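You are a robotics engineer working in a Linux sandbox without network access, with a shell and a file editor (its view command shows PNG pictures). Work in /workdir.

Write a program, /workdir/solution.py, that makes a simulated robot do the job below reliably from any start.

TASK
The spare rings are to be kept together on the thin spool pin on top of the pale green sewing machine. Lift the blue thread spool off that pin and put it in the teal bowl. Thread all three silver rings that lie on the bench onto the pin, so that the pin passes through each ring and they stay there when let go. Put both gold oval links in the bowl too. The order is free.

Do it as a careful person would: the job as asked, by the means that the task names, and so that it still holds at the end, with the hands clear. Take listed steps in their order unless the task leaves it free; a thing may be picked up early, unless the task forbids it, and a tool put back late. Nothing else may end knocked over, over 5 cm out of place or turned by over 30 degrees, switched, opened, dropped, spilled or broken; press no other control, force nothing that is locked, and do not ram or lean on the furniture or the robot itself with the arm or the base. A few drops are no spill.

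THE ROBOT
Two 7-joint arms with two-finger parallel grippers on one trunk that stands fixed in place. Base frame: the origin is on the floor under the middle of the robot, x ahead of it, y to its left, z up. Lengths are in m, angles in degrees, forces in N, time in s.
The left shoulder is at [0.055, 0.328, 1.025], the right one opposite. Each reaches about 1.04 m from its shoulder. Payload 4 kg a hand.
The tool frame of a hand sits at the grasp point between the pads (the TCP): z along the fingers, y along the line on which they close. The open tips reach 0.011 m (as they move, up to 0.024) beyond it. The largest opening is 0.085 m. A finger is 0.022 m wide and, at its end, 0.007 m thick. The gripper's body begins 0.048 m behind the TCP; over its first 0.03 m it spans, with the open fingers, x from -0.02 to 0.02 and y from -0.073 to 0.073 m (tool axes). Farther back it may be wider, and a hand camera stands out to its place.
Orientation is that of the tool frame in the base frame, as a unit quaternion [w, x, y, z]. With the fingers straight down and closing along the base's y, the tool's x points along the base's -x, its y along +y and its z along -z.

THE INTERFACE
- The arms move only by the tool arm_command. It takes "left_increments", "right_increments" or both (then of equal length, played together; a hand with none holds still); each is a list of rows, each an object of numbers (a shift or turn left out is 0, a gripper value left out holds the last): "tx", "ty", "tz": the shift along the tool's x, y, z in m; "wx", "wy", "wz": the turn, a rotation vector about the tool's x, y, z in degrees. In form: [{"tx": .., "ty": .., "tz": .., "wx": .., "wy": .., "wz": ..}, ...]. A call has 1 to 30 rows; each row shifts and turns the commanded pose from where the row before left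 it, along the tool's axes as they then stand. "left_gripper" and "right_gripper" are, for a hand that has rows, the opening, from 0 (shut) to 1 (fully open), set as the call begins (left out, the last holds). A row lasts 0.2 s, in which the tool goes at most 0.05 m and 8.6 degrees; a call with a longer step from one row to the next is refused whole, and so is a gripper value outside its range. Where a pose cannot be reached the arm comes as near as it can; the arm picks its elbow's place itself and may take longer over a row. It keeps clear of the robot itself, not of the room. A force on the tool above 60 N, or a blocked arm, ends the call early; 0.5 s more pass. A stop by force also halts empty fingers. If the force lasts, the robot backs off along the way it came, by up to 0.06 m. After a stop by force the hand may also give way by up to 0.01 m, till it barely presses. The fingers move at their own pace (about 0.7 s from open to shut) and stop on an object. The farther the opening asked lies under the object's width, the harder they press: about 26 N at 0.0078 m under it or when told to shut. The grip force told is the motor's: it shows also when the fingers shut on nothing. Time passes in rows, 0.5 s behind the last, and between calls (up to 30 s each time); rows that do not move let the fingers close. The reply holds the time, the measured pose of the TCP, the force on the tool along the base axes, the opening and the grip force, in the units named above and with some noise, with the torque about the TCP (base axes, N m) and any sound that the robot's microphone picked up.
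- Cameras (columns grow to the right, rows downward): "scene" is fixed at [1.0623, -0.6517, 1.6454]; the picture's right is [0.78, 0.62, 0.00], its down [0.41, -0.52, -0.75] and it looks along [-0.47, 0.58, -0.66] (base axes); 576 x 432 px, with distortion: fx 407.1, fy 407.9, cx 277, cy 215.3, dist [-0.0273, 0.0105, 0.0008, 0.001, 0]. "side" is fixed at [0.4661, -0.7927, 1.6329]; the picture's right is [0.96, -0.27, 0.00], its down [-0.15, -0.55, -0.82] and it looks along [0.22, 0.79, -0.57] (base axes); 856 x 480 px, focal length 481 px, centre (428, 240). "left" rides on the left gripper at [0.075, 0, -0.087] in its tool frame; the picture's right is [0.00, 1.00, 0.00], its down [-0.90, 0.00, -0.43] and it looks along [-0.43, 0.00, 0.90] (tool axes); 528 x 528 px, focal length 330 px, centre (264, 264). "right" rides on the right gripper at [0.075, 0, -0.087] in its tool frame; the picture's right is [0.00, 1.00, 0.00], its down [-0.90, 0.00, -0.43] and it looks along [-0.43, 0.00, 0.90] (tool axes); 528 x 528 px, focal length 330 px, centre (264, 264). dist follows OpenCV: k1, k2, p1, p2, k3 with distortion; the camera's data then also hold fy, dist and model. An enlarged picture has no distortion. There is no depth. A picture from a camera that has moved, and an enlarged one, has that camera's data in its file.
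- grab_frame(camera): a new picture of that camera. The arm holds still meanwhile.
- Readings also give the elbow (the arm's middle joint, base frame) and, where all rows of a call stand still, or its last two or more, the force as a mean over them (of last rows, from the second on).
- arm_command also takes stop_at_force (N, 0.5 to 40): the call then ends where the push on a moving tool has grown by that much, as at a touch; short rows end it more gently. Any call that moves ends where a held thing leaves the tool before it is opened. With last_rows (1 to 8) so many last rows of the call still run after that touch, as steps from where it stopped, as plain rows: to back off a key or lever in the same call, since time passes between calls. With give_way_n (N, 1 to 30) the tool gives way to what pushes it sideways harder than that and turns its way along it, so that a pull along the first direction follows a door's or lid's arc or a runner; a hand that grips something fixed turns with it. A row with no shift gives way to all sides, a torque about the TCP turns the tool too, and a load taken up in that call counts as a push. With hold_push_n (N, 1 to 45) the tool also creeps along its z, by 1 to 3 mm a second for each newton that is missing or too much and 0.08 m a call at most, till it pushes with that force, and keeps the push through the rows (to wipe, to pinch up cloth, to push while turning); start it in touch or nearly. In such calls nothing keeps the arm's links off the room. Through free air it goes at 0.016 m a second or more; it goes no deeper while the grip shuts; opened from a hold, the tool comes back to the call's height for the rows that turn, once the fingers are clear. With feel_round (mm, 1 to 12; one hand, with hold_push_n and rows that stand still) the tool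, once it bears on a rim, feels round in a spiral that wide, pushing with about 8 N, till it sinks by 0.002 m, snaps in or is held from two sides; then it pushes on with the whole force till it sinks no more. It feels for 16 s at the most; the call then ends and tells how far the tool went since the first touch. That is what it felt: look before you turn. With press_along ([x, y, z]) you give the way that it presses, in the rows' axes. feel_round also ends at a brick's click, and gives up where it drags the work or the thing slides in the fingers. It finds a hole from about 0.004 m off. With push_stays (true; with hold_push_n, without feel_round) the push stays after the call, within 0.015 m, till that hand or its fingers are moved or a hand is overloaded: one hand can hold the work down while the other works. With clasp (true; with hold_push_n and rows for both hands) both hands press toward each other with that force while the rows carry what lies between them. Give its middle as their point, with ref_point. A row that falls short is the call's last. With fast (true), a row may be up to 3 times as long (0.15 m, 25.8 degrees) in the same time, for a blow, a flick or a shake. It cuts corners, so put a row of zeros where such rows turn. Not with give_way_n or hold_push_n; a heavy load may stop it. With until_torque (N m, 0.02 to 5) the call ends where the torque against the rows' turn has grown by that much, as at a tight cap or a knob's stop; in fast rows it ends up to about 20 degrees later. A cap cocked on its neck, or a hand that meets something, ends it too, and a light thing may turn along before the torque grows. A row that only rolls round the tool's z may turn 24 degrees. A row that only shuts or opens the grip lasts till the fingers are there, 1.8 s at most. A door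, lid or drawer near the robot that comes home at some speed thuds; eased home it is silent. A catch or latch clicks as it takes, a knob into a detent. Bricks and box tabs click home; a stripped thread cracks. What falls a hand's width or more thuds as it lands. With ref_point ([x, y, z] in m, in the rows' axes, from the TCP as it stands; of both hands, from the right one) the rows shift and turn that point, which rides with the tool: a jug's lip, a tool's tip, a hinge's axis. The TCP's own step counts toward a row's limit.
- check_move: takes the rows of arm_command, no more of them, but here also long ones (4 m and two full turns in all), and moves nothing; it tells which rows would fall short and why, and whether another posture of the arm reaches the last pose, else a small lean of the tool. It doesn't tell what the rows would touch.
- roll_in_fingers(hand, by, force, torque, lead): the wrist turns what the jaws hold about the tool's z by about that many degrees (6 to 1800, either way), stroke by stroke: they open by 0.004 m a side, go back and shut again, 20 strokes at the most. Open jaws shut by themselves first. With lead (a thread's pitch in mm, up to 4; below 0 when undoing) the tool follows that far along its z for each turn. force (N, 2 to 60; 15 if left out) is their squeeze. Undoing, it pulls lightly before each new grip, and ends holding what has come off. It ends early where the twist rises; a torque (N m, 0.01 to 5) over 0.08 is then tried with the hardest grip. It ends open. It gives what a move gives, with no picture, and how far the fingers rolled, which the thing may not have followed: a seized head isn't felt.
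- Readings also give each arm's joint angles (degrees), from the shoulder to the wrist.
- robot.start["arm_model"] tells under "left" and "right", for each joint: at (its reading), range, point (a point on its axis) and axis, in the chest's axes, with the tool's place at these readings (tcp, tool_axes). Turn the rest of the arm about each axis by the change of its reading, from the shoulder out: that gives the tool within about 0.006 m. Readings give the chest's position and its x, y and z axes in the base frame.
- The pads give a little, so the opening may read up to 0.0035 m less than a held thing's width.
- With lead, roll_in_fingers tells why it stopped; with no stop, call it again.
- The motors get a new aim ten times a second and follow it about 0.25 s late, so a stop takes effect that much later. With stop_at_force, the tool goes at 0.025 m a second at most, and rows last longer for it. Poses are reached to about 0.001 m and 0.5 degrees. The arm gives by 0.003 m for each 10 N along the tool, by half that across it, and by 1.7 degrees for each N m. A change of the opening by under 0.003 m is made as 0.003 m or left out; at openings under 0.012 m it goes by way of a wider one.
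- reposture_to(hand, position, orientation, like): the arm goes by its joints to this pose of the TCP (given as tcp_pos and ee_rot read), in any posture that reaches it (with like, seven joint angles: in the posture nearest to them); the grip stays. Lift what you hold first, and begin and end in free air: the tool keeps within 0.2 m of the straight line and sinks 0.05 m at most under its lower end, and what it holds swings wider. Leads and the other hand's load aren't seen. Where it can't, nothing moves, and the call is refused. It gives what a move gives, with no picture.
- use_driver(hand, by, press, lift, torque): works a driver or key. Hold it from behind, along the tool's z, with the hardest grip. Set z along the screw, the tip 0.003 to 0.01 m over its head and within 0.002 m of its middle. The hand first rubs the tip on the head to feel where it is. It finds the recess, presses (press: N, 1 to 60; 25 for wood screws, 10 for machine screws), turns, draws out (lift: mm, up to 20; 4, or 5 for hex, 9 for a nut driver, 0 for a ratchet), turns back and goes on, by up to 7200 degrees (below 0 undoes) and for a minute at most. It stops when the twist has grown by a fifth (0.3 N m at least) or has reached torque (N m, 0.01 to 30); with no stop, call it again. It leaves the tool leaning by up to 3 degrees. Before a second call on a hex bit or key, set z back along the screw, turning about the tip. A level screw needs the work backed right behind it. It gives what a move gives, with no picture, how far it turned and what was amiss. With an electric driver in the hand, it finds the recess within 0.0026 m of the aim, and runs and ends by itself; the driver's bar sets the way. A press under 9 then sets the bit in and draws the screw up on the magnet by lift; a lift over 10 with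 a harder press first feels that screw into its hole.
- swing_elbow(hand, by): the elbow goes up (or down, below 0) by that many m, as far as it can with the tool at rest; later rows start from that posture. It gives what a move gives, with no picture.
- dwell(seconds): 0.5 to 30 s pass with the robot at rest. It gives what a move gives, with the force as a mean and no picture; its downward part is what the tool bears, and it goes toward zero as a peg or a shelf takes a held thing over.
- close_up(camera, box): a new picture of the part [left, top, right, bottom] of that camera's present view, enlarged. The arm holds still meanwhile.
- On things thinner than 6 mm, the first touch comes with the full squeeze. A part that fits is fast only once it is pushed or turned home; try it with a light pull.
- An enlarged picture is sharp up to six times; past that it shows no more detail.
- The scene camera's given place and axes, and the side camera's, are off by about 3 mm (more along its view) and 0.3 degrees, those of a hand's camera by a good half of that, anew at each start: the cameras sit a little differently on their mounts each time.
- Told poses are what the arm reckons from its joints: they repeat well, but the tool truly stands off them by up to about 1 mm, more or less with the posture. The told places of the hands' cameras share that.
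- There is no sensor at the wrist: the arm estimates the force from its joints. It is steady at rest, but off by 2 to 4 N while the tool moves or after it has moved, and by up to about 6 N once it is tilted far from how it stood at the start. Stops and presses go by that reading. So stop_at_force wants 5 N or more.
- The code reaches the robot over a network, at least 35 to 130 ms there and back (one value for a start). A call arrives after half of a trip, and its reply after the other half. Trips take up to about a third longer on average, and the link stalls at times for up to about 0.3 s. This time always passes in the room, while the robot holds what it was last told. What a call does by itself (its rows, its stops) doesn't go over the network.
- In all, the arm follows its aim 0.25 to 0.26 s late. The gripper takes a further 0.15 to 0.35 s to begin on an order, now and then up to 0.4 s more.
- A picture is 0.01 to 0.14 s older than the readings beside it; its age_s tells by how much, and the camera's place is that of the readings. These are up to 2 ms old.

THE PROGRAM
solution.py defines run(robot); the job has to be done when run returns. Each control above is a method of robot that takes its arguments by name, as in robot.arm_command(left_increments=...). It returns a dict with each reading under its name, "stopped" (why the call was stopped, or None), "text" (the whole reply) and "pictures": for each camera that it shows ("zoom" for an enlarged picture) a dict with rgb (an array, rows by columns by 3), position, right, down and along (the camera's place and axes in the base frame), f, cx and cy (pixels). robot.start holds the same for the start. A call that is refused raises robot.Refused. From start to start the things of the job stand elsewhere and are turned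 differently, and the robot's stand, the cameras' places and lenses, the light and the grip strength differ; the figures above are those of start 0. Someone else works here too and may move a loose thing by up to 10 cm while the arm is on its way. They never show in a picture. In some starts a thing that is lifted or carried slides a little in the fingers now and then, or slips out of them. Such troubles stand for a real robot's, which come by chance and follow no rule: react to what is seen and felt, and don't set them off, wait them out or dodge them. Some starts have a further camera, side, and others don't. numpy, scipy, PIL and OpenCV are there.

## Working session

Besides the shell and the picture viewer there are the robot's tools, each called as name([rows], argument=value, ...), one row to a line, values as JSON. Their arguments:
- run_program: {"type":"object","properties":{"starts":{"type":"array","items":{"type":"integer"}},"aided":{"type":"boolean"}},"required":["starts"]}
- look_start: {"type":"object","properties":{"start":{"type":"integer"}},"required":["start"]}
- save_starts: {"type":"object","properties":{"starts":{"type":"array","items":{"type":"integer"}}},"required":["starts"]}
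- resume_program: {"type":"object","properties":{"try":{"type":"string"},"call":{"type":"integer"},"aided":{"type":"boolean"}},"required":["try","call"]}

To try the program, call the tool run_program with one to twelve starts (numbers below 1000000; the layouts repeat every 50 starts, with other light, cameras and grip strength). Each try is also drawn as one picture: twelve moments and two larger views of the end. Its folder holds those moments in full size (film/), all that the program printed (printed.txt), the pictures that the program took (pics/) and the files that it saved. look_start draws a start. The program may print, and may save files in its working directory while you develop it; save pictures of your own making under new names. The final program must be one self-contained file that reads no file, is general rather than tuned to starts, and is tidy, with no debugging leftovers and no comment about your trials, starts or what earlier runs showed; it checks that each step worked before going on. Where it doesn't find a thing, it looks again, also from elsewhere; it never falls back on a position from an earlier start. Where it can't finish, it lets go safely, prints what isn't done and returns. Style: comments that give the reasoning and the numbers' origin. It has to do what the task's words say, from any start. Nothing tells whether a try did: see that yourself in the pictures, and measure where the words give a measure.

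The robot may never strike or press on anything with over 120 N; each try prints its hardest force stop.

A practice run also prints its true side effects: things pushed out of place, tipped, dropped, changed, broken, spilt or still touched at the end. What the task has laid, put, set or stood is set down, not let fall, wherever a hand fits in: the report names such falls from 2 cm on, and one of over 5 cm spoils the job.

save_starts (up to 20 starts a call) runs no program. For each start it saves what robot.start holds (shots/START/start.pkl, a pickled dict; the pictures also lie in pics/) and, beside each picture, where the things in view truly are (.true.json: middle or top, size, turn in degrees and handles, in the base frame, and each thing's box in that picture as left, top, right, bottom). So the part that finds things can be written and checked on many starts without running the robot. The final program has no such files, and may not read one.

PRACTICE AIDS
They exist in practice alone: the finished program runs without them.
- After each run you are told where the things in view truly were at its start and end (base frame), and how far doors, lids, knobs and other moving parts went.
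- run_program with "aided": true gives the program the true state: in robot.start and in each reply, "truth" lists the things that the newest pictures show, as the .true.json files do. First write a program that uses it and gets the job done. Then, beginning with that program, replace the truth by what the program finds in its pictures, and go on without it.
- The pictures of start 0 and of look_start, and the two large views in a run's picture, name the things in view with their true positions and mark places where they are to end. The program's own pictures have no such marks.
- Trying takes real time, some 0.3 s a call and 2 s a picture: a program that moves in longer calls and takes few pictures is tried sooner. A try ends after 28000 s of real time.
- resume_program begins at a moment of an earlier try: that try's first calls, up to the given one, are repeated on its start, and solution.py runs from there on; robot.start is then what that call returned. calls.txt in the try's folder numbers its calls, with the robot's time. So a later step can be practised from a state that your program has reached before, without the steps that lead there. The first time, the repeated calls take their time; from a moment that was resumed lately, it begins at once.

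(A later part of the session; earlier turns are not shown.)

```bash
cd /workdir; sed -n 1,420p solution.py
```

```text
"""Put the spool and the two links in the bowl, and thread the three rings on the spool pin."""
import copy
import functools
import itertools
from dataclasses import dataclass

import cv2
import numpy as np
from scipy import ndimage, optimize, spatial
from scipy.sparse import csgraph
from scipy.spatial.transform import Rotation

# ---------------------------------------------------------------------------
# The workplace. Sizes are measured ones, in m. The "site" frame has its origin
# under the spool pin, u towards the wall, v along the machine towards its
# needle; z stays the height above the floor. Where the site lies is seen anew.
# ---------------------------------------------------------------------------
BENCH_Z, BED_Z, TOP_Z, PIN_TOP_Z = 0.800, 0.850, 1.070, 1.110
FLOORS = (BENCH_Z, BED_Z, TOP_Z)   # where a thing can come to lie
BENCH_U, BENCH_V = (-0.375, 0.325), (-0.75, 0.41)
MACHINE = np.array([  # boxes as u, v and z ranges
    [-0.090, 0.090, -0.100, 0.300, BENCH_Z, BED_Z],   # bed
    [-0.060, 0.060, -0.092, 0.010, BED_Z, TOP_Z],     # pillar
    [-0.045, 0.045, 0.000, 0.292, 0.980, TOP_Z],      # arm
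    [-0.048, 0.048, 0.222, 0.292, 0.925, TOP_Z]])     # head
OUTLINE = np.array([[-0.090, 0.090, -0.124, 0.300, 0, 2]])   # the room over it and its hand wheel
FITTINGS = np.array([
    [-0.045, 0.045, -0.124, -0.092, 0.975, 1.065],    # hand wheel
    [-0.074, -0.060, -0.045, -0.005, 0.880, 0.920],   # start button, with room to spare
    [-0.025, 0.030, 0.230, 0.315, BED_Z, 0.940],      # needle, foot and lifter
    [-0.003, 0.003, -0.003, 0.003, TOP_Z, PIN_TOP_Z],  # spool pin
    [0.130, 0.600, -0.450, -0.150, BENCH_Z, 0.890],   # stamp and ink pad
    [0.170, 0.600, -1.000, -0.300, 1.120, 1.700],     # drawers on the wall
    [0.320, 0.600, -2.000, 2.000, 0.000, 2.500],      # wall
    [-0.200, 0.600, 0.600, 2.000, 0.000, 2.500]])     # cabinet

# In this order: links lie flat only in an empty bowl, and the rings need the bare pin.
WANTED = {"link": 2, "spool": 1, "ring": 3}
RING_R, RING_WIRE = 0.018, 0.003                      # centre line and wire radius: 42 mm over all
LINK_A, LINK_B, LINK_WIRE = 0.0225, 0.0105, 0.002     # half axes of the centre line: 49 x 25 mm
SPOOL_R, SPOOL_H = 0.016, 0.045
BOWL_R, BOWL_H, BOWL_FLOOR = 0.059, 0.061, 0.004
# The middle of the bowl's wall as (radius, height); the wall is 7 mm thick.
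BOWL_WALL = np.array([[0, .0005], [.0295, .0005], [.043, .021], [.052, .037], [.0585, .0575]])
BOWL_HALF_WALL = 0.0035

UP = np.array([0.0, 0.0, 1.0])
FULL_GAP = 0.085
SQUEEZE = 0.010   # asked under a thing's width: the full force, yet emptied jaws do not shut on the pin
LET_GO = 0.010    # to release, the jaws open by this much from where the thing has stopped them


def heading(degrees):
    """Level unit vectors at these angles from the base's x axis."""
    a = np.radians(degrees)
    return np.stack([np.cos(a), np.sin(a), np.zeros_like(a)], -1)


def bearing(vector):
    return np.degrees(np.arctan2(vector[..., 1], vector[..., 0]))


def wrap(degrees, period=360.0):
    return (degrees + period / 2) % period - period / 2


def apart(points, other):
    """Distance as seen from above."""
    return np.linalg.norm((points - other)[..., :2], axis=-1)


def grid(*ranges):
    """Every combination of the given values, as one flat array for each range."""
    return [g.ravel().astype(float) for g in np.meshgrid(*ranges, indexing="ij")]


# A pose of a hand is five numbers: the TCP, the azimuth towards which the fingers
# lean, and their tilt from straight down. The jaws then always close along a level
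# line, as things that lie flat need, and the camera rides on the upper side.
def tool_axes(azimuth, tilt):
    ahead, t = heading(np.asarray(azimuth, float)), np.radians(tilt)[..., None]
    x, z = ahead * np.cos(t) + UP * np.sin(t), ahead * np.sin(t) - UP * np.cos(t)
    return np.stack([x, np.cross(z, x), z], -1)


def pose_for(point, azimuth, tilt, in_tool=(0, 0, 0)):
    """The poses that bring the tool's point in_tool to point."""
    azimuth, tilt, _ = np.broadcast_arrays(np.asarray(azimuth, float), np.asarray(tilt, float), point[..., 0])
    offset = (tool_axes(azimuth, tilt) @ np.asarray(in_tool, float)[..., None])[..., 0]
    return np.concatenate([point - offset, azimuth[..., None], tilt[..., None]], -1)


def to_base(poses, points):
    """Points given in the tool frame, for each of the poses."""
    axes = tool_axes(poses[..., 3], poses[..., 4])
    return poses[..., None, :3] + points @ np.swapaxes(axes, -1, -2)


def to_tool(pose, points):
    return (points - pose[:3]) @ tool_axes(pose[3], pose[4])


def shifted(poses, shift):
    moved = np.array(poses, float)
    moved[..., :3] += shift
    return moved


def backed(poses, distance):
    """The poses drawn back along the fingers."""
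    return shifted(poses, -distance * tool_axes(poses[..., 3], poses[..., 4])[..., 2])


def between(start, end, step, turn):
    """Poses from start (left out) to end, at most step (m) and turn (degrees) apart."""
    change = end - start
    count = max(1, int(np.ceil(max(np.linalg.norm(change[:3]) / step, np.hypot(*change[3:]) / turn))))
    return start + change * np.linspace(0, 1, count + 1)[1:, None]


def tip_reach(gap):
    """How far the finger tips stand beyond the TCP. The fingers swing on 57.5 mm
    links, so this grows from 11 mm (open) to 24 mm (shut)."""
    return np.sqrt(0.0575 ** 2 - (gap / 2 - 0.0057) ** 2) - 0.033


def hand_balls(gap):
    """The hand at this opening as balls (x, y, z, radius) in the tool frame."""
    half, tip = gap / 2, tip_reach(gap)
    swing = np.radians(40) - np.arcsin((half - 0.0057) / 0.0575)
    knuckle = (0.0306 + 0.0315 * np.cos(swing) + 0.0038 * np.sin(swing),
               -0.0835 + 0.0315 * np.sin(swing) - 0.0038 * np.cos(swing))
    bars = [  # (y, z) of both ends, half the bar's width along x, radius, count
        ((half + 0.004, tip - 0.004), (half + 0.004, tip - 0.034), 0.0075, 0.004, 5),   # pad
        ((half + 0.008, tip - 0.014), (half + 0.012, tip - 0.040), 0.001, 0.007, 3),    # its back
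        ((half + 0.0255, tip - 0.051), knuckle, 0.007, 0.007, 6),                       # outer link
        ((half + 0.0075, tip - 0.0445), (0.0132, -0.0775), 0.013, 0.007, 4)]            # inner link
    balls = [(sx * x, sy * y, z, radius) for a, b, x, radius, count in bars
             for y, z in np.linspace(a, b, count) for sx in (-1, 1) for sy in (-1, 1)]
    balls += [(0, y, -0.080, 0.020) for y in (-0.042, -0.02, 0, 0.02, 0.042)]           # palm
    balls += [(0, 0, z, 0.042) for z in np.arange(-0.115, -0.28, -0.03)] + [(0, 0, -0.31, 0.06)]
    balls += [(0.082, 0, -0.102, 0.022), (0.056, 0, -0.115, 0.012)]                     # camera
    balls += [(0.055, y, -0.155, 0.025) for y in (-0.028, 0, 0.028)]                    # wrist housing
    balls += [(-0.045, y, z, 0.018) for y in (-0.006, 0.006) for z in (-0.096, -0.112)]  # plug box
    return np.array(balls)


def box_distance(points, boxes):
    """Distance to the nearest of the boxes; below 0 inside one."""
    middle, half = (boxes[:, 1::2] + boxes[:, ::2]) / 2, (boxes[:, 1::2] - boxes[:, ::2]) / 2
    out = np.abs(points[..., None, :] - middle) - half
    return (np.linalg.norm(np.maximum(out, 0), axis=-1) + np.minimum(out.max(-1), 0)).min(-1)


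def bowl_distance(points, foot):
    """Distance to the wall of the bowl that stands at foot, from inside or outside."""
    local = points - foot
    flat = np.stack([np.hypot(local[..., 0], local[..., 1]), local[..., 2]], -1)[..., None, :]
    start, edge = BOWL_WALL[:-1], np.diff(BOWL_WALL, axis=0)
    along = np.clip(((flat - start) * edge).sum(-1) / (edge ** 2).sum(-1), 0, 1)
    return np.linalg.norm(flat - start - along[..., None] * edge, axis=-1).min(-1) - BOWL_HALF_WALL


@dataclass(eq=False)
class Thing:
    """A ring, link or spool, or one of the rosettes that are to be left alone.
    Its axis is a link's length, or a spool's or ring's bore."""
    kind: str
    centre: np.ndarray
    axis: np.ndarray
    score: float = 1.0   # how well a picture agreed with it

    @property
    def upright(self):
        return abs(self.axis[2]) > 0.7

    @property
    def half_height(self):
        spool = SPOOL_H / 2 if self.upright else SPOOL_R
        return {"ring": RING_WIRE, "link": LINK_WIRE, "spool": spool, "rosette": 0.006}[self.kind]

    @property
    def floor(self):
        return self.centre[2] - self.half_height

    @property
    def width(self):
        """As the jaws take it. The ring has twelve flats, and they find two of them."""
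        return {"ring": 0.041, "link": 2 * (LINK_B + LINK_WIRE), "spool": 2 * SPOOL_R}[self.kind]

    def unlike(self, other):
        """About how far its ends lie from those of another."""
        return apart(self.centre, other.centre) + LINK_A * np.linalg.norm(np.cross(self.axis, other.axis))

    def balls(self, step=30):
        """Its shape as balls (x, y, z, radius), so many degrees apart."""
        turn = np.radians(np.arange(0, 360, step))[:, None]
        side = np.cross(self.axis, heading(0.0) if self.upright else UP)
        side /= np.linalg.norm(side)
        circle = np.cos(turn) * side + np.sin(turn) * np.cross(self.axis, side)
        if self.kind == "ring":
            points, radius = RING_R * circle, RING_WIRE
        elif self.kind == "link":
            points, radius = LINK_A * np.cos(turn) * self.axis + LINK_B * np.sin(turn) * side, LINK_WIRE
        else:
            radius = 0.003
            points = np.vstack([(SPOOL_R - radius) * circle + end * (SPOOL_H / 2 - radius) * self.axis
                                for end in (-1, 0, 1)])
        return np.column_stack([self.centre + points, np.full(len(points), radius)])


class Site:
    """Where the machine stands, and with it the bench; and what is known of the things there."""

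    def __init__(self, pin, yaw):
        self.pin, self.yaw = np.array([pin[0], pin[1], 0.0]), yaw
        self.bowl = None                         # the middle of its foot
        self.things = []                         # what still lies about
        self.done = dict.fromkeys(WANTED, 0)     # what is in its place
        self.in_bowl = []                        # what was seen in there
        self.tries = []                          # place and azimuth of each attempt at a thing

    @property
    def axes(self):
        return np.column_stack([heading(self.yaw), heading(self.yaw + 90), UP])

    def local(self, points):
        return (points - self.pin) @ self.axes

    def base(self, points):
        return np.asarray(points, float) @ self.axes.T + self.pin

    def forget(self, thing):
        """Drop what is noted at this thing's place, and give it. Two things are 25 mm apart at least."""
        same = [old for old in self.things if old.kind == thing.kind and apart(old.centre, thing.centre) < 0.02]
        self.things = [old for old in self.things if old not in same]
        return same

    def note(self, thing):
        thing.score = max(old.score for old in (thing, *self.forget(thing)))
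        self.things.append(thing)

    def tried(self, thing):
        """The azimuths from which the thing was tried where it now lies."""
        return [azimuth for place, azimuth in self.tries if np.linalg.norm(place - thing.centre) < 0.02]

    def on_pin(self, thing):
        return apart(thing.centre, self.pin) < 0.016 and thing.centre[2] > TOP_Z and thing.upright

    def stack_top(self):
        """The point of the pin on which the next ring comes to rest."""
        return self.pin + (TOP_Z + 2 * RING_WIRE * self.done["ring"]) * UP

    def inside_bench(self, points):
        """How far the points lie inside the bench's outline, seen from above."""
        u, v = np.moveaxis(self.local(points)[..., :2], -1, 0)
        return np.minimum(np.minimum(u - BENCH_U[0], BENCH_U[1] - u), np.minimum(v - BENCH_V[0], BENCH_V[1] - v))

    def floor_under(self, points):
        """The height of the surface under each point; 0 beside the bench."""
        local = self.local(points)[..., None, :]
        within = ((local[..., :2] > MACHINE[:, 0:4:2]) & (local[..., :2] < MACHINE[:, 1:4:2])).all(-1)
        tops = MACHINE[:, 5] * (within & (local[..., 2] > MACHINE[:, 4]))
        return np.maximum(tops.max(-1), BENCH_Z * (self.inside_bench(points) > -0.01))

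    def hazard(self, points):
        """How bad it would be if a carried thing slipped out at each point. It is to stay on the
        open bench. It goes the farther the higher it falls from, and an edge sets it rolling."""
        fall = np.abs(points[..., 2] - self.floor_under(points))
        by_machine = box_distance(self.local(points), OUTLINE) < 0.035
        by_edge = np.clip(1 - self.inside_bench(points) / (0.05 + 0.4 * fall), 0, 2)
        over_bowl = apart(points, self.bowl) < BOWL_R + 0.03
        over_things = sum(apart(points, thing.centre) < 0.05 for thing in self.things)
        return (1 + 3 * by_machine + 4 * by_edge + 6 * over_bowl + over_things) * (0.5 + fall / 0.1)

    def spots(self):
        """Places, 3 cm apart, at which a small thing could lie."""
        u, v, floor = grid(np.arange(-0.36, 0.3, 0.03), np.arange(-0.72, 0.41, 0.03), FLOORS)
        points = self.base(np.column_stack([u, v, floor + RING_WIRE]))
        return points[self.floor_under(points) == floor]

    def hides(self, eye, points):
        """Whether the machine or the bowl is in the line of sight to each point."""
        start, sight = self.local(eye), self.local(points) - self.local(eye) + 1e-9
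        faces = (MACHINE.reshape(-1, 3, 2) - start[:, None]) / sight[..., None, :, None]
        enter, leave = faces.min(-1).max(-1), faces.max(-1).min(-1)
        hidden = ((enter < leave) & (enter < 1) & (leave > 0)).any(-1)
        if self.bowl is not None:
            to_rim = (BENCH_Z + BOWL_H - eye[2]) / sight[..., 2:]
            through_rim = apart(eye + to_rim * (points - eye), self.bowl) < BOWL_R
            hidden |= (points[..., 2] < BED_Z) & (through_rim | (apart(points, self.bowl) < 0.04))
        return hidden

    def clearance(self, poses, balls, floor=None, bowl=True, pin=True, avoid=()):
        """The least free room round these balls of the tool frame, for each pose.
        What lies under the height floor is left out: the fingers are to touch it."""
        points = to_base(poses, balls[:, :3])
        boxes = np.vstack([MACHINE, FITTINGS])
        boxes = boxes[(boxes[:, 5] > (floor or 0) + 1e-4) & (pin | (boxes[:, 5] != PIN_TOP_Z))]
        room = box_distance(self.local(points), boxes)
        if floor is None:
            room = np.minimum(room, points[..., 2] - BENCH_Z)
        if bowl and self.bowl is not None:
            room = np.minimum(room, bowl_distance(points, self.bowl))
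        for thing in avoid:   # as an upright cylinder round it
            radius = {"ring": 0.021, "link": 0.023, "spool": 0.026, "rosette": 0.045}[thing.kind]
            above = points[..., 2] - thing.centre[2] - thing.half_height
            room = np.minimum(room, np.maximum(apart(points, thing.centre) - radius, above))
        return (room - balls[:, 3]).min(-1)


# ---------------------------------------------------------------------------
# Moving an arm
# ---------------------------------------------------------------------------
class Setback(Exception):
    """A step did not work; the job looks again and goes on from what it sees."""


class Stuck(Setback):
    """An arm finds no way to a pose, or does not arrive there."""


class Lost(Setback):
    """A thing is not in the fingers, or not where it was last known to be."""

    def __init__(self, what, place, silent=False):
        super().__init__(what)
        self.place = place
        self.silent = silent   # it fell without a thud, so by less than a hand's width


class Arm:
    def __init__(self, robot, hand):
        self.robot, self.hand, self.reading = robot, hand, robot.start
        model = robot.start["arm_model"][hand]
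        joints = np.array(model["point"]) + robot.start["chest position"]
        self.upper, self.fore = np.linalg.norm(joints[3] - joints[1]), np.linalg.norm(joints[5] - joints[3])
        self.palm = np.linalg.norm(np.array(model["tcp"]) - model["point"][5])   # wrist to TCP
        self.shoulder = np.array([*joints[0, :2], joints[1, 2]])
        self.first_axis = np.sign(model["axis"][0][2])
        self.aim = np.zeros(5)  # the commanded pose
        self.sync()
        self.gap = self.asked = self.read("finger_gap")
        self.load = None        # the balls of the held thing, in the tool frame
        self.way_out = []       # the poses by which it leaves a tight place
        self.partner = None     # the other arm
        # It waits outwards, well above the machine, and so far out that the upper arm leans forwards.
        azimuth = 40 * np.sign(self.shoulder[1])
        self.parking = np.array([*(self.shoulder + 0.48 * heading(azimuth))[:2], 1.20, azimuth, 12])

    def read(self, name):
        return self.reading[f"{self.hand}_{name}"]

    def measured_axes(self):
        w, x, y, z = self.read("ee_rot")
        return Rotation.from_quat([x, y, z, w]).as_matrix()

    def measured(self):
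        """The pose that the arm reports."""
        axes = self.measured_axes()
        azimuth = self.aim[3] + wrap(bearing(axes[:, 1]) + 90 - self.aim[3])
        return np.array([*self.read("tcp_pos"), azimuth, np.degrees(np.arctan2(axes[2, 0], -axes[2, 2]))])

    def sync(self):
        """Rows are steps from the last command, and a stop leaves that command known
        only to 2 mm. At rest in free air the reading tells where it is."""
        self.aim, self.axes = self.measured(), self.measured_axes()

    def balls(self, gap=None):
        hand = hand_balls(self.gap if gap is None else gap)
        return hand if self.load is None else np.vstack([hand, self.load])

    def load_place(self):
        return to_base(self.measured(), self.load[:, :3]).mean(0)

    def facing(self, point):
        """The azimuth of a point as seen from the shoulder."""
        return bearing(np.asarray(point)[..., :3] - self.shoulder)

    def triangle(self, poses):
        """Shoulder to wrist, and the angles from upright of upper arm and forearm, elbow up."""
        wrist = backed(poses, self.palm)[..., :3] - self.shoulder
        span = np.linalg.norm(wrist, axis=-1)
        line = np.arccos(wrist[..., 2] / span)

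        def corner(near, far):
            return np.arccos(np.clip((near ** 2 + span ** 2 - far ** 2) / (2 * near * span), -1, 1))
        return wrist, line - corner(self.upper, self.fore), line + corner(self.fore, self.upper)

    def strain(self, poses):
        """0 for a pose that the arm takes with ease, 1 at the edge of what it can do."""
        wrist, upper, fore = self.triangle(poses)
        span, plane = np.linalg.norm(wrist, axis=-1), bearing(wrist)
        forearm = heading(plane) * np.sin(fore)[..., None] + UP * np.cos(fore)[..., None]
        fingers = tool_axes(poses[..., 3], poses[..., 4])[..., 2]
        bend = np.degrees(np.arccos(np.clip((forearm * fingers).sum(-1), -1, 1)))
        return np.maximum.reduce([
            np.clip(1 - np.degrees(upper) / 12, 0, 0.7),          # upright, two joints share one axis and wind up
            1 - (self.upper + self.fore - 0.006 - span) / 0.06,   # elbow 14 degrees short of straight
            1 - (span - 0.275) / 0.08,                            # elbow 7 degrees short of its stop
            1 - (np.hypot(wrist[..., 0], wrist[..., 1]) - 0.12) / 0.08,   # wrist over the shoulder
            1 - (75 + np.sign(self.shoulder[1]) * plane) / 20,    # forearm across the chest
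            1 - (110 - bend) / 15,                                # the wrist bends 117 degrees
            1 - (140 - np.abs(poses[..., 3] - plane)) / 60])      # the hand rolls 175 degrees

    def wound(self):
        """Whether the joints have drifted so far from the working posture that one may meet its stop."""
        angles = np.array(self.read("joint angles"))
        return angles[1] < 0 or np.abs(angles[2::2]).max() > 50

    def take_posture(self):
        """Go by the joints to the parking pose in the working posture: elbow up, camera
        on top, and the three rolling joints at the middle of their range."""
        pose = self.parking
        wrist, upper, fore = self.triangle(pose)
        upper, fore = np.degrees([upper, fore])
        like = [self.first_axis * bearing(wrist), upper, 0, fore - upper, 0, 180 - pose[4] - fore, 0]
        x, y, z, w = Rotation.from_matrix(tool_axes(pose[3], pose[4])).as_quat()
        try:
            self.reading = self.robot.reposture_to(hand=self.hand, position=pose[:3].tolist(), like=[
```

run_program(starts=[704,705,706,707,708,709,710,711,712,713,714,722], aided=false)

```text
start 704: the program ran to its end; ended at 252 s after 105 calls; force stops 0; side effects: none; picture: runs/052_start704/film.png
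truly, at the start (base frame, m): thread spool middle [0.885, -0.05, 1.092], turned -90.0 degrees; bowl middle [0.639, 0.256, 0.831], turned 166.0 degrees; harness ring middle [0.81, -0.227, 0.803], turned 21.0 degrees; spool pin top [0.885, -0.05, 1.07], turned -90.0 degrees; harness ring middle [0.73, -0.219, 0.803], turned -170.0 degrees; harness ring middle [0.664, -0.017, 0.803], turned 74.0 degrees; hook link middle [0.595, -0.053, 0.802], turned -51.0 degrees; hook link middle [0.576, 0.03, 0.802], turned -113.0 degrees
truly, at the end (base frame, m): thread spool middle [0.639, 0.255, 0.828], turned -23.0 degrees; bowl middle [0.639, 0.256, 0.831], turned 166.0 degrees; harness ring middle [0.883, -0.05, 1.085], turned 32.0 degrees; spool pin top [0.885, -0.05, 1.07], turned -90.0 degrees; harness ring middle [0.883, -0.05, 1.079], turned -161.0 degrees; harness ring middle [0.883, -0.05, 1.073], turned 65.0 degrees; hook link middle [0.637, 0.249, 0.811], turned 67.0 degrees; hook link middle [0.639, 0.257, 0.806], turned -104.0 degrees
truly, parts that move: sewing machine start button slides from 0 (shut) to 3 (open) mm: -0 at the start, -0 to -0 on the way, -0 at the end; sewing machine hand wheel turns from 0 (shut) to 360 (open) degrees: -0 at the start, -0 to -0 on the way, -0 at the end; ribbon drawer slides from 0 (shut) to 340 (open) mm: 0 at the start, 0 to 0 on the way, 0 at the end; presser foot lifter slides from 0 (shut) to 30 (open) mm: 0.3 at the start, 0.3 to 0.3 on the way, 0.3 at the end; bells drawer slides from 0 (shut) to 120 (open) mm: 0 at the start, 0 to 0 on the way, 0 at the end
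Done: spool and links in the bowl, rings on the pin.

start 705: the program ran to its end; ended at 308 s after 125 calls; force stops 0; side effects: none; picture: runs/052_start705/film.png
truly, at the start (base frame, m): thread spool middle [0.885, 0.0, 1.092], turned -90.0 degrees; bowl middle [0.644, 0.336, 0.831], turned 128.0 degrees; harness ring middle [0.702, 0.118, 0.803], turned 173.0 degrees; spool pin top [0.885, 0.0, 1.07], turned -90.0 degrees; harness ring middle [0.741, -0.148, 0.803], turned 40.0 degrees; harness ring middle [0.536, -0.115, 0.803], turned -160.0 degrees; hook link middle [0.627, -0.204, 0.802], turned -108.0 degrees; hook link middle [0.699, 0.005, 0.802], turned 96.0 degrees
truly, at the end (base frame, m): thread spool middle [0.645, 0.347, 0.828], turned -17.0 degrees; bowl middle [0.644, 0.336, 0.831], turned 128.0 degrees; harness ring middle [0.885, -0.001, 1.073], turned 160.0 degrees; spool pin top [0.885, 0.0, 1.07], turned -90.0 degrees; harness ring middle [0.884, 0.0, 1.085], turned 60.0 degrees; harness ring middle [0.883, -0.001, 1.079], turned -139.0 degrees; hook link middle [0.641, 0.334, 0.806], turned 62.0 degrees; hook link middle [0.647, 0.333, 0.81], turned -97.0 degrees
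truly, parts that move: sewing machine start button slides from 0 (shut) to 3 (open) mm: -0 at the start, -0 to -0 on the way, -0 at the end; presser foot lifter slides from 0 (shut) to 30 (open) mm: 0.3 at the start, 0.3 to 0.3 on the way, 0.3 at the end; sewing machine hand wheel turns from 0 (shut) to 360 (open) degrees: -0 at the start, -0 to -0 on the way, -0 at the end; ribbon drawer slides from 0 (shut) to 340 (open) mm: 0 at the start, 0 to 0 on the way, 0 at the end; bells drawer slides from 0 (shut) to 120 (open) mm: 0 at the start, 0 to 0 on the way, 0 at the end
ring: it slipped out of the fingers
Done: spool and links in the bowl, rings on the pin.

start 706: the program ran to its end; ended at 408 s after 161 calls; force stops 0; side effects: none; picture: runs/052_start706/film.png
truly, at the start (base frame, m): thread spool middle [0.885, -0.05, 1.092], turned -90.0 degrees; bowl middle [0.63, 0.247, 0.831], turned 114.0 degrees; harness ring middle [0.537, -0.233, 0.803], turned -166.0 degrees; spool pin top [0.885, -0.05, 1.07], turned -90.0 degrees; harness ring middle [0.838, -0.322, 0.803], turned -3.0 degrees; harness ring middle [0.57, 0.015, 0.803], turned 98.0 degrees; hook link middle [0.59, 0.089, 0.802], turned -94.0 degrees; hook link middle [0.658, 0.055, 0.802], turned -124.0 degrees
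truly, at the end (base frame, m): thread spool middle [0.63, 0.243, 0.828], turned -21.0 degrees; bowl middle [0.63, 0.247, 0.831], turned 114.0 degrees; harness ring middle [0.882, -0.049, 1.079], turned -118.0 degrees; spool pin top [0.885, -0.05, 1.07], turned -90.0 degrees; harness ring middle [0.884, -0.052, 1.073], turned -26.0 degrees; harness ring middle [0.883, -0.053, 1.085], turned -85.0 degrees; hook link middle [0.631, 0.255, 0.811], turned -108.0 degrees; hook link middle [0.63, 0.251, 0.806], turned -105.0 degrees
truly, parts that move: sewing machine start button slides from 0 (shut) to 3 (open) mm: -0 at the start, -0 to -0 on the way, -0 at the end; sewing machine hand wheel turns from 0 (shut) to 360 (open) degrees: -0 at the start, -0 to -0 on the way, -0 at the end; ribbon drawer slides from 0 (shut) to 340 (open) mm: 0 at the start, 0 to 0 on the way, 0 at the end; presser foot lifter slides from 0 (shut) to 30 (open) mm: 0.3 at the start, 0.3 to 0.3 on the way, 0.3 at the end; bells drawer slides from 0 (shut) to 120 (open) mm: 0 at the start, 0 to 0 on the way, 0 at the end
ring: it slipped out of the fingers
ring: it slipped out of the fingers
Done: spool and links in the bowl, rings on the pin.

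start 707: the program ran to its end; ended at 283 s after 109 calls; force stops 0; side effects: none; picture: runs/052_start707/film.png
truly, at the start (base frame, m): thread spool middle [0.885, 0.0, 1.092], turned -90.0 degrees; bowl middle [0.7, 0.079, 0.831], turned -121.0 degrees; harness ring middle [0.533, -0.232, 0.803], turned -40.0 degrees; spool pin top [0.885, 0.0, 1.07], turned -90.0 degrees; harness ring middle [0.889, -0.187, 0.803], turned -179.0 degrees; harness ring middle [0.611, -0.057, 0.803], turned -116.0 degrees; hook link middle [0.533, -0.112, 0.802], turned -175.0 degrees; hook link middle [0.577, 0.176, 0.802], turned 66.0 degrees
truly, at the end (base frame, m): thread spool middle [0.71, 0.076, 0.826], turned -116.0 degrees; bowl middle [0.7, 0.079, 0.831], turned -121.0 degrees; harness ring middle [0.885, -0.001, 1.079], turned -11.0 degrees; spool pin top [0.885, 0.0, 1.07], turned -90.0 degrees; harness ring middle [0.883, -0.001, 1.085], turned -167.0 degrees; harness ring middle [0.884, -0.001, 1.073], turned -102.0 degrees; hook link middle [0.699, 0.078, 0.806], turned -134.0 degrees; hook link middle [0.692, 0.077, 0.812], turned 38.0 degrees
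truly, parts that move: sewing machine start button slides from 0 (shut) to 3 (open) mm: -0 at the start, -0 to -0 on the way, -0 at the end; ribbon drawer slides from 0 (shut) to 340 (open) mm: 0 at the start, 0 to 0 on the way, 0 at the end; presser foot lifter slides from 0 (shut) to 30 (open) mm: 0.3 at the start, 0.3 to 0.3 on the way, 0.3 at the end; sewing machine hand wheel turns from 0 (shut) to 360 (open) degrees: -0 at the start, -0 to -0 on the way, -0 at the end; bells drawer slides from 0 (shut) to 120 (open) mm: 0 at the start, 0 to 0 on the way, 0 at the end
Done: spool and links in the bowl, rings on the pin.

start 708: the program ran to its end; ended at 381 s after 143 calls; force stops 0; side effects: harness ring was dropped, not set down; harness ring was let fall 5 cm into its place; picture: runs/052_start708/film.png
truly, at the start (base frame, m): thread spool middle [0.885, -0.05, 1.092], turned -90.0 degrees; bowl middle [0.611, 0.213, 0.831], turned 106.0 degrees; harness ring middle [0.664, -0.139, 0.803], turned -85.0 degrees; spool pin top [0.885, -0.05, 1.07], turned -90.0 degrees; harness ring middle [0.791, -0.28, 0.803], turned -135.0 degrees; harness ring middle [0.552, -0.171, 0.803], turned -31.0 degrees; hook link middle [0.655, 0.075, 0.802], turned -112.0 degrees; hook link middle [0.743, 0.281, 0.802], turned -100.0 degrees
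truly, at the end (base frame, m): thread spool middle [0.616, 0.221, 0.828], turned -24.0 degrees; bowl middle [0.611, 0.213, 0.831], turned 106.0 degrees; harness ring middle [0.88, -0.052, 1.077], turned -76.0 degrees; spool pin top [0.885, -0.05, 1.07], turned -90.0 degrees; harness ring middle [0.891, -0.13, 1.072], turned 161.0 degrees; harness ring middle [0.884, -0.039, 1.073], turned -54.0 degrees; hook link middle [0.612, 0.217, 0.806], turned -90.0 degrees; hook link middle [0.609, 0.214, 0.811], turned 93.0 degrees
truly, parts that move: sewing machine start button slides from 0 (shut) to 3 (open) mm: -0 at the start, -0 to -0 on the way, -0 at the end; ribbon drawer slides from 0 (shut) to 340 (open) mm: 0 at the start, 0 to 0 on the way, 0 at the end; presser foot lifter slides from 0 (shut) to 30 (open) mm: 0.3 at the start, 0.3 to 0.3 on the way, 0.3 at the end; sewing machine hand wheel turns from 0 (shut) to 360 (open) degrees: -0 at the start, -0 to -0 on the way, -0 at the end; bells drawer slides from 0 (shut) to 120 (open) mm: 0 at the start, 0 to 0 on the way, 0 at the end
link: it slipped out of the fingers
ring: it slipped out of the fingers just over its place
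ring: it slipped out of the fingers
Done: spool and links in the bowl, rings on the pin.

start 709: the program ran to its end; ended at 283 s after 111 calls; force stops 0; side effects: none; picture: runs/052_start709/film.png
truly, at the start (base frame, m): thread spool middle [0.885, -0.05, 1.092], turned -90.0 degrees; bowl middle [0.606, 0.256, 0.831], turned -54.0 degrees; harness ring middle [0.741, -0.05, 0.803], turned 13.0 degrees; spool pin top [0.885, -0.05, 1.07], turned -90.0 degrees; harness ring middle [0.815, -0.208, 0.803], turned 7.0 degrees; harness ring middle [0.552, 0.037, 0.803], turned -137.0 degrees; hook link middle [0.586, 0.136, 0.802], turned 179.0 degrees; hook link middle [0.535, -0.102, 0.802], turned -116.0 degrees
truly, at the end (base frame, m): thread spool middle [0.608, 0.263, 0.828], turned -11.0 degrees; bowl middle [0.606, 0.256, 0.831], turned -54.0 degrees; harness ring middle [0.882, -0.051, 1.073], turned 8.0 degrees; spool pin top [0.885, -0.05, 1.07], turned -90.0 degrees; harness ring middle [0.884, -0.051, 1.085], turned 6.0 degrees; harness ring middle [0.883, -0.048, 1.079], turned -165.0 degrees; hook link middle [0.605, 0.252, 0.811], turned -100.0 degrees; hook link middle [0.606, 0.257, 0.806], turned -101.0 degrees
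truly, parts that move: sewing machine start button slides from 0 (shut) to 3 (open) mm: -0 at the start, -0 to -0 on the way, -0 at the end; ribbon drawer slides from 0 (shut) to 340 (open) mm: 0 at the start, 0 to 0 on the way, 0 at the end; presser foot lifter slides from 0 (shut) to 30 (open) mm: 0.3 at the start, 0.3 to 0.3 on the way, 0.3 at the end; sewing machine hand wheel turns from 0 (shut) to 360 (open) degrees: -0 at the start, -0 to -0 on the way, -0 at the end; bells drawer slides from 0 (shut) to 120 (open) mm: 0 at the start, 0 to 0 on the way, 0 at the end
Done: spool and links in the bowl, rings on the pin.

start 710: the program ran to its end; ended at 363 s after 132 calls; force stops 0; side effects: none; picture: runs/052_start710/film.png
truly, at the start (base frame, m): thread spool middle [0.885, -0.05, 1.092], turned -90.0 degrees; bowl middle [0.588, 0.193, 0.831], turned 127.0 degrees; harness ring middle [0.526, -0.108, 0.803], turned 131.0 degrees; spool pin top [0.885, -0.05, 1.07], turned -90.0 degrees; harness ring middle [0.528, -0.221, 0.803], turned -106.0 degrees; harness ring middle [0.556, 0.044, 0.803], turned 33.0 degrees; hook link middle [0.751, -0.013, 0.802], turned 155.0 degrees; hook link middle [0.694, 0.054, 0.802], turned -74.0 degrees
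truly, at the end (base frame, m): thread spool middle [0.583, 0.201, 0.828], turned -1.0 degrees; bowl middle [0.588, 0.193, 0.831], turned 127.0 degrees; harness ring middle [0.886, -0.05, 1.073], turned 85.0 degrees; spool pin top [0.885, -0.05, 1.07], turned -90.0 degrees; harness ring middle [0.885, -0.05, 1.085], turned -58.0 degrees; harness ring middle [0.883, -0.052, 1.079], turned 28.0 degrees; hook link middle [0.586, 0.192, 0.811], turned -76.0 degrees; hook link middle [0.587, 0.197, 0.806], turned -72.0 degrees
truly, parts that move: sewing machine start button slides from 0 (shut) to 3 (open) mm: -0 at the start, -0 to -0 on the way, -0 at the end; ribbon drawer slides from 0 (shut) to 340 (open) mm: 0 at the start, 0 to 0 on the way, 0 at the end; presser foot lifter slides from 0 (shut) to 30 (open) mm: 0.3 at the start, 0.3 to 0.3 on the way, 0.3 at the end; sewing machine hand wheel turns from 0 (shut) to 360 (open) degrees: -0 at the start, -0 to -0 on the way, -0 at the end; bells drawer slides from 0 (shut) to 120 (open) mm: 0 at the start, 0 to 0 on the way, 0 at the end; snaps drawer slides from 0 (shut) to 120 (open) mm: 0 at the start, 0 to 0 on the way, 0 at the end
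Done: spool and links in the bowl, rings on the pin.

start 711: the program ran to its end; ended at 273 s after 113 calls; force stops 0; side effects: none; picture: runs/052_start711/film.png
truly, at the start (base frame, m): thread spool middle [0.935, 0.0, 1.092], turned -90.0 degrees; bowl middle [0.715, 0.247, 0.831], turned -71.0 degrees; harness ring middle [0.812, -0.161, 0.803], turned -14.0 degrees; spool pin top [0.935, 0.0, 1.07], turned -90.0 degrees; harness ring middle [0.949, -0.246, 0.803], turned 154.0 degrees; harness ring middle [0.689, -0.094, 0.803], turned 17.0 degrees; hook link middle [0.724, 0.129, 0.802], turned 162.0 degrees; hook link middle [0.615, 0.078, 0.802], turned 101.0 degrees
truly, at the end (base frame, m): thread spool middle [0.714, 0.248, 0.828], turned -38.0 degrees; bowl middle [0.715, 0.247, 0.831], turned -71.0 degrees; harness ring middle [0.935, -0.001, 1.079], turned -4.0 degrees; spool pin top [0.935, 0.0, 1.07], turned -90.0 degrees; harness ring middle [0.931, 0.0, 1.085], turned 170.0 degrees; harness ring middle [0.934, -0.002, 1.073], turned 29.0 degrees; hook link middle [0.715, 0.244, 0.806], turned -111.0 degrees; hook link middle [0.715, 0.247, 0.811], turned -131.0 degrees
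truly, parts that move: sewing machine hand wheel turns from 0 (shut) to 360 (open) degrees: -0 at the start, -0 to -0 on the way, -0 at the end; ribbon drawer slides from 0 (shut) to 340 (open) mm: 0 at the start, 0 to 0 on the way, 0 at the end; sewing machine start button slides from 0 (shut) to 3 (open) mm: -0 at the start, -0 to -0 on the way, -0 at the end; presser foot lifter slides from 0 (shut) to 30 (open) mm: 0.3 at the start, 0.3 to 0.3 on the way, 0.3 at the end; bells drawer slides from 0 (shut) to 120 (open) mm: 0 at the start, 0 to 0 on the way, 0 at the end
Done: spool and links in the bowl, rings on the pin.

start 712: the program ran to its end; ended at 292 s after 122 calls; force stops 0; side effects: none; picture: runs/052_start712/film.png
truly, at the start (base frame, m): thread spool middle [0.885, 0.0, 1.092], turned -90.0 degrees; bowl middle [0.591, 0.331, 0.831], turned -99.0 degrees; harness ring middle [0.637, -0.082, 0.803], turned 115.0 degrees; spool pin top [0.885, 0.0, 1.07], turned -90.0 degrees; harness ring middle [0.835, -0.381, 0.803], turned -11.0 degrees; harness ring middle [0.769, -0.168, 0.803], turned 170.0 degrees; hook link middle [0.539, -0.098, 0.802], turned -30.0 degrees; hook link middle [0.544, 0.162, 0.802], turned -154.0 degrees
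truly, at the end (base frame, m): thread spool middle [0.576, 0.334, 0.825], turned -14.0 degrees; bowl middle [0.591, 0.331, 0.831], turned -99.0 degrees; harness ring middle [0.883, 0.002, 1.073], turned 130.0 degrees; spool pin top [0.885, 0.0, 1.07], turned -90.0 degrees; harness ring middle [0.883, -0.001, 1.085], turned 16.0 degrees; harness ring middle [0.883, 0.0, 1.079], turned -162.0 degrees; hook link middle [0.593, 0.325, 0.806], turned 81.0 degrees; hook link middle [0.587, 0.331, 0.81], turned -107.0 degrees
truly, parts that move: sewing machine hand wheel turns from 0 (shut) to 360 (open) degrees: -0 at the start, -0 to -0 on the way, -0 at the end; ribbon drawer slides from 0 (shut) to 340 (open) mm: 0 at the start, 0 to 0 on the way, 0 at the end; presser foot lifter slides from 0 (shut) to 30 (open) mm: 0.3 at the start, 0.3 to 0.3 on the way, 0.3 at the end; sewing machine start button slides from 0 (shut) to 3 (open) mm: -0 at the start, -0 to -0 on the way, -0 at the end; bells drawer slides from 0 (shut) to 120 (open) mm: 0 at the start, 0 to 0 on the way, 0 at the end
ring: it slipped out of the fingers
Done: spool and links in the bowl, rings on the pin.

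start 713: the program ran to its end; ended at 275 s after 113 calls; force stops 0; side effects: none; picture: runs/052_start713/film.png
truly, at the start (base frame, m): thread spool middle [0.935, -0.05, 1.092], turned -90.0 degrees; bowl middle [0.729, 0.299, 0.831], turned -78.0 degrees; harness ring middle [0.587, -0.084, 0.803], turned 178.0 degrees; spool pin top [0.935, -0.05, 1.07], turned -90.0 degrees; harness ring middle [0.922, -0.297, 0.803], turned -96.0 degrees; harness ring middle [0.611, -0.178, 0.803], turned 57.0 degrees; hook link middle [0.704, -0.267, 0.802], turned 118.0 degrees; hook link middle [0.596, 0.189, 0.802], turned 36.0 degrees
truly, at the end (base frame, m): thread spool middle [0.737, 0.304, 0.828], turned -48.0 degrees; bowl middle [0.729, 0.299, 0.831], turned -78.0 degrees; harness ring middle [0.934, -0.051, 1.079], turned 174.0 degrees; spool pin top [0.935, -0.05, 1.07], turned -90.0 degrees; harness ring middle [0.936, -0.05, 1.085], turned -82.0 degrees; harness ring middle [0.934, -0.051, 1.073], turned 90.0 degrees; hook link middle [0.728, 0.298, 0.806], turned -117.0 degrees; hook link middle [0.728, 0.297, 0.811], turned 43.0 degrees
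truly, parts that move: sewing machine start button slides from 0 (shut) to 3 (open) mm: -0 at the start, -0 to -0 on the way, -0 at the end; sewing machine hand wheel turns from 0 (shut) to 360 (open) degrees: -0 at the start, -0 to -0 on the way, -0 at the end; ribbon drawer slides from 0 (shut) to 340 (open) mm: 0 at the start, 0 to 0 on the way, 0 at the end; presser foot lifter slides from 0 (shut) to 30 (open) mm: 0.3 at the start, 0.3 to 0.3 on the way, 0.3 at the end; bells drawer slides from 0 (shut) to 120 (open) mm: 0 at the start, 0 to 0 on the way, 0 at the end; hutch lamp switch turns from 0 (shut) to 50 (open) degrees: 50 at the start, 50 to 50 on the way, 50 at the end
ring: it is not where it was seen
Done: spool and links in the bowl, rings on the pin.

start 714: the program ran to its end; ended at 337 s after 130 calls; force stops 0; side effects: none; picture: runs/052_start714/film.png
truly, at the start (base frame, m): thread spool middle [0.935, 0.0, 1.092], turned -90.0 degrees; bowl middle [0.658, 0.301, 0.831], turned 177.0 degrees; harness ring middle [0.79, 0.02, 0.803], turned 160.0 degrees; spool pin top [0.935, 0.0, 1.07], turned -90.0 degrees; harness ring middle [0.826, -0.204, 0.803], turned 174.0 degrees; harness ring middle [0.643, 0.016, 0.803], turned 150.0 degrees; hook link middle [0.752, -0.122, 0.802], turned 149.0 degrees; hook link middle [0.716, 0.196, 0.802], turned -1.0 degrees
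truly, at the end (base frame, m): thread spool middle [0.656, 0.299, 0.828], turned -3.0 degrees; bowl middle [0.658, 0.301, 0.831], turned 177.0 degrees; harness ring middle [0.934, 0.0, 1.079], turned 165.0 degrees; spool pin top [0.935, 0.0, 1.07], turned -90.0 degrees; harness ring middle [0.935, -0.002, 1.085], turned -174.0 degrees; harness ring middle [0.932, 0.001, 1.073], turned 154.0 degrees; hook link middle [0.657, 0.297, 0.806], turned -94.0 degrees; hook link middle [0.657, 0.298, 0.811], turned 70.0 degrees
truly, parts that move: sewing machine start button slides from 0 (shut) to 3 (open) mm: -0 at the start, -0 to -0 on the way, -0 at the end; sewing machine hand wheel turns from 0 (shut) to 360 (open) degrees: -0 at the start, -0 to -0 on the way, -0 at the end; ribbon drawer slides from 0 (shut) to 340 (open) mm: 0 at the start, 0 to 0 on the way, 0 at the end; presser foot lifter slides from 0 (shut) to 30 (open) mm: 0.3 at the start, 0.3 to 0.3 on the way, 0.3 at the end; bells drawer slides from 0 (shut) to 120 (open) mm: 0 at the start, 0 to 0 on the way, 0 at the end
link: it did not follow the fingers
Done: spool and links in the bowl, rings on the pin.

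start 722: the program ran to its end; ended at 307 s after 118 calls; force stops 0; side effects: none; picture: runs/052_start722/film.png
truly, at the start (base frame, m): thread spool middle [0.661, 0.59, 1.092], turned -45.0 degrees; bowl middle [0.337, 0.573, 0.831], turned -56.0 degrees; harness ring middle [0.776, 0.47, 0.803], turned -164.0 degrees; spool pin top [0.661, 0.59, 1.07], turned -45.0 degrees; harness ring middle [0.827, 0.402, 0.803], turned -92.0 degrees; harness ring middle [0.588, 0.404, 0.803], turned -38.0 degrees; hook link middle [0.482, 0.384, 0.802], turned 160.0 degrees; hook link middle [0.41, 0.343, 0.802], turned -132.0 degrees; presser foot lifter middle [0.481, 0.78, 0.922], slid to 0.0003 (shut 0.0, open 0.03)
truly, at the end (base frame, m): thread spool middle [0.343, 0.558, 0.835], turned 48.0 degrees; bowl middle [0.337, 0.573, 0.831], turned -56.0 degrees; harness ring middle [0.661, 0.589, 1.085], turned 159.0 degrees; spool pin top [0.661, 0.59, 1.07], turned -45.0 degrees; harness ring middle [0.661, 0.589, 1.073], turned -84.0 degrees; harness ring middle [0.663, 0.589, 1.079], turned 11.0 degrees; hook link middle [0.34, 0.566, 0.811], turned -56.0 degrees; hook link middle [0.339, 0.571, 0.806], turned -73.0 degrees; presser foot lifter middle [0.481, 0.78, 0.922], slid to 0.0003 (shut 0.0, open 0.03); sewing machine middle [0.59, 0.661, 0.955], turned -45.0 degrees; sewing machine hand wheel middle [0.739, 0.513, 1.02], turned to -0.0 degrees (shut 0.0, open 360.0); sewing machine start button middle [0.634, 0.528, 0.9], slid to -0.0 (shut 0.0, open 0.003)
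truly, parts that move: presser foot lifter slides from 0 (shut) to 30 (open) mm: 0.3 at the start, 0.3 to 0.3 on the way, 0.3 at the end; sewing machine hand wheel turns from 0 (shut) to 360 (open) degrees: -0 at the start, -0 to -0 on the way, -0 at the end; sewing machine start button slides from 0 (shut) to 3 (open) mm: -0 at the start, -0 to -0 on the way, -0 at the end; ribbon drawer slides from 0 (shut) to 340 (open) mm: 0 at the start, 0 to 0 on the way, 0 at the end; bells drawer slides from 0 (shut) to 120 (open) mm: 0 at the start, 0 to 0 on the way, 0 at the end; snaps drawer slides from 0 (shut) to 120 (open) mm: 0 at the start, 0 to 0 on the way, 0 at the end
ring: it is not where it was seen
Done: spool and links in the bowl, rings on the pin.
```

View /workdir/runs/052_start708/film.png

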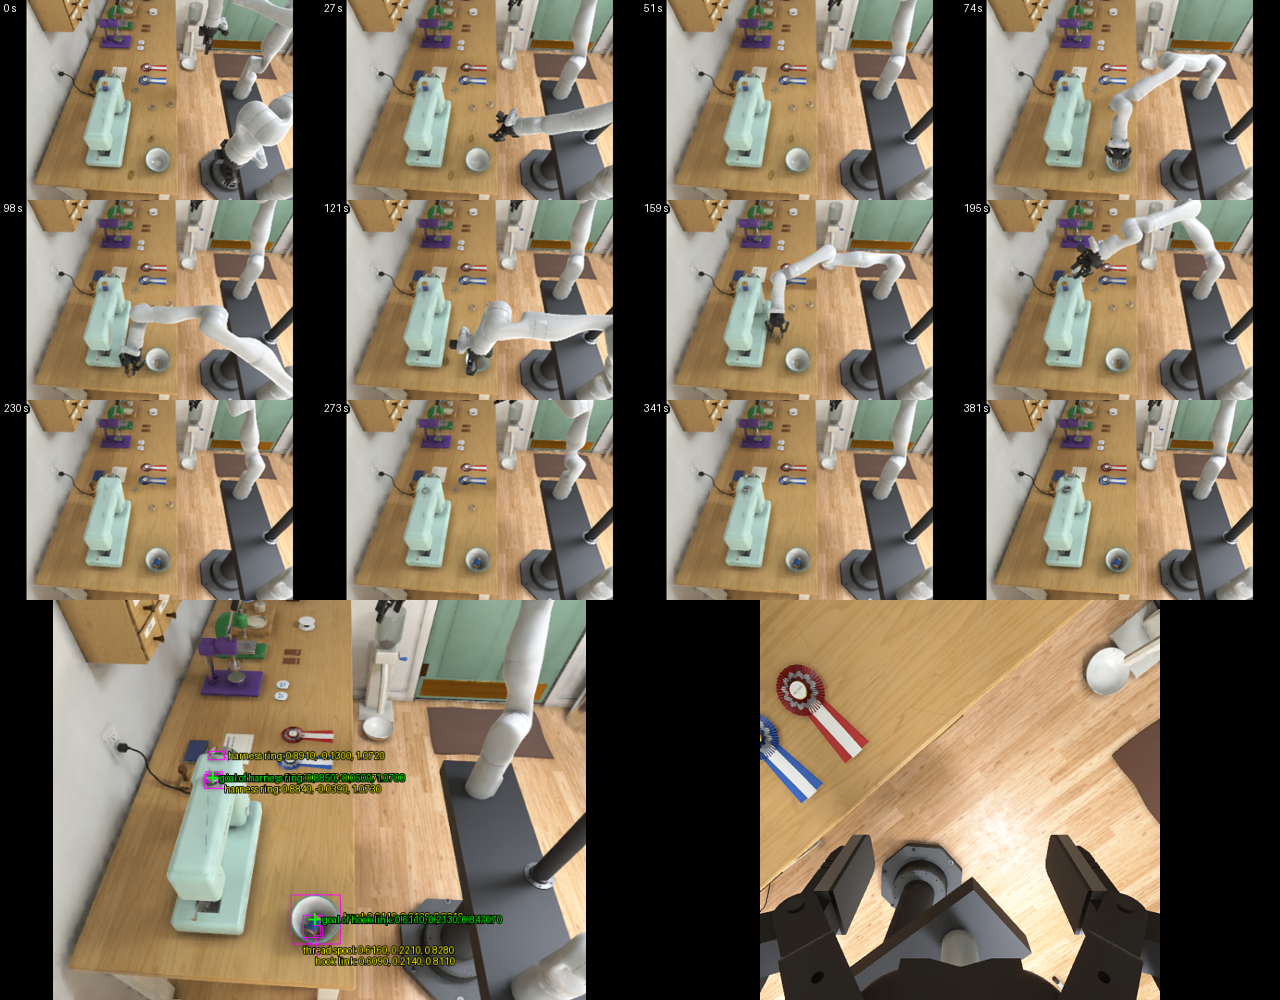

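```bash
cd /workdir; cat runs/052_start708/printed.txt; ls runs/052_start708 runs/052_start708/pics; cut -c1-220 runs/052_start708/calls.txt | tail -75
```

```text
link: it slipped out of the fingers
ring: it slipped out of the fingers just over its place
ring: it slipped out of the fingers
Done: spool and links in the bowl, rings on the pin.
runs/052_start708:
calls.txt
film
film.png
pics
printed.txt
solution.py

runs/052_start708/pics:
000_left.json
000_left.png
000_right.json
000_right.png
000_scene.json
000_scene.png
000_side.json
000_side.png
009_left.json
009_left.png
013_right.json
013_right.png
015_right.json
015_right.png
016_scene.json
016_scene.png
017_side.json
017_side.png
020_right.json
020_right.png
025_right.json
025_right.png
027_right.json
027_right.png
033_right.json
033_right.png
039_right.json
039_right.png
043_left.json
043_left.png
046_left.json
046_left.png
060_left.json
060_left.png
064_right.json
064_right.png
074_right.json
074_right.png
076_right.json
076_right.png
079_right.json
079_right.png
085_right.json
085_right.png
090_right.json
090_right.png
095_right.json
095_right.png
097_right.json
097_right.png
103_right.json
103_right.png
109_right.json
109_right.png
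117_right.json
117_right.png
119_right.json
119_right.png
129_right.json
129_right.png
137_right.json
137_right.png
139_right.json
139_right.png
148_right.json
148_right.png
150_right.json
150_right.png
152_right.json
152_right.png
163_right.json
163_right.png
165_right.json
165_right.png
167_right.json
167_right.png
169_right.json
169_right.png
172_right.json
172_right.png
174_right.json
174_right.png
67 173.4 s arm_command
68 174.6 s arm_command
69 176.6 s arm_command
70 176.7 s grab_frame
71 182.1 s arm_command
72 195.5 s arm_command
73 195.6 s grab_frame
74 197.9 s arm_command
75 198.0 s grab_frame
76 201.3 s arm_command
77 203.2 s arm_command
78 205.8 s arm_command
79 214.2 s arm_command
80 214.3 s grab_frame
81 217.4 s arm_command
82 220.5 s arm_command
83 221.7 s arm_command
84 223.7 s arm_command
85 223.8 s grab_frame
86 229.9 s arm_command
87 232.0 s arm_command
88 240.3 s reposture_to
89 245.7 s arm_command
90 245.8 s grab_frame
91 248.5 s arm_command
92 248.6 s grab_frame
93 250.4 s arm_command
94 251.6 s arm_command
95 252.8 s arm_command
96 259.0 s arm_command
97 261.5 s arm_command
98 263.1 s dwell
99 264.4 s arm_command
100 266.4 s arm_command
101 266.5 s grab_frame
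102 270.8 s arm_command
103 273.0 s arm_command
104 283.7 s reposture_to
105 288.0 s arm_command
106 288.1 s grab_frame
107 290.2 s arm_command
108 290.3 s grab_frame
109 292.1 s arm_command
110 293.5 s arm_command
111 294.9 s arm_command
112 299.8 s arm_command
113 302.2 s arm_command
114 303.4 s arm_command
115 305.4 s arm_command
116 305.6 s grab_frame
117 309.2 s arm_command
118 309.3 s grab_frame
119 311.2 s arm_command
120 311.3 s grab_frame
121 313.1 s arm_command
122 314.5 s arm_command
123 315.8 s arm_command
124 321.9 s arm_command
125 323.5 s dwell
126 328.3 s arm_command
127 340.9 s reposture_to
128 347.0 s arm_command
129 347.1 s grab_frame
130 350.4 s arm_command
131 350.5 s grab_frame
132 355.1 s arm_command
133 355.2 s grab_frame
134 357.2 s arm_command
135 357.4 s grab_frame
136 361.0 s arm_command
137 361.1 s grab_frame
138 367.0 s arm_command
139 367.2 s grab_frame
140 374.6 s arm_command
141 381.3 s reposture_to
```

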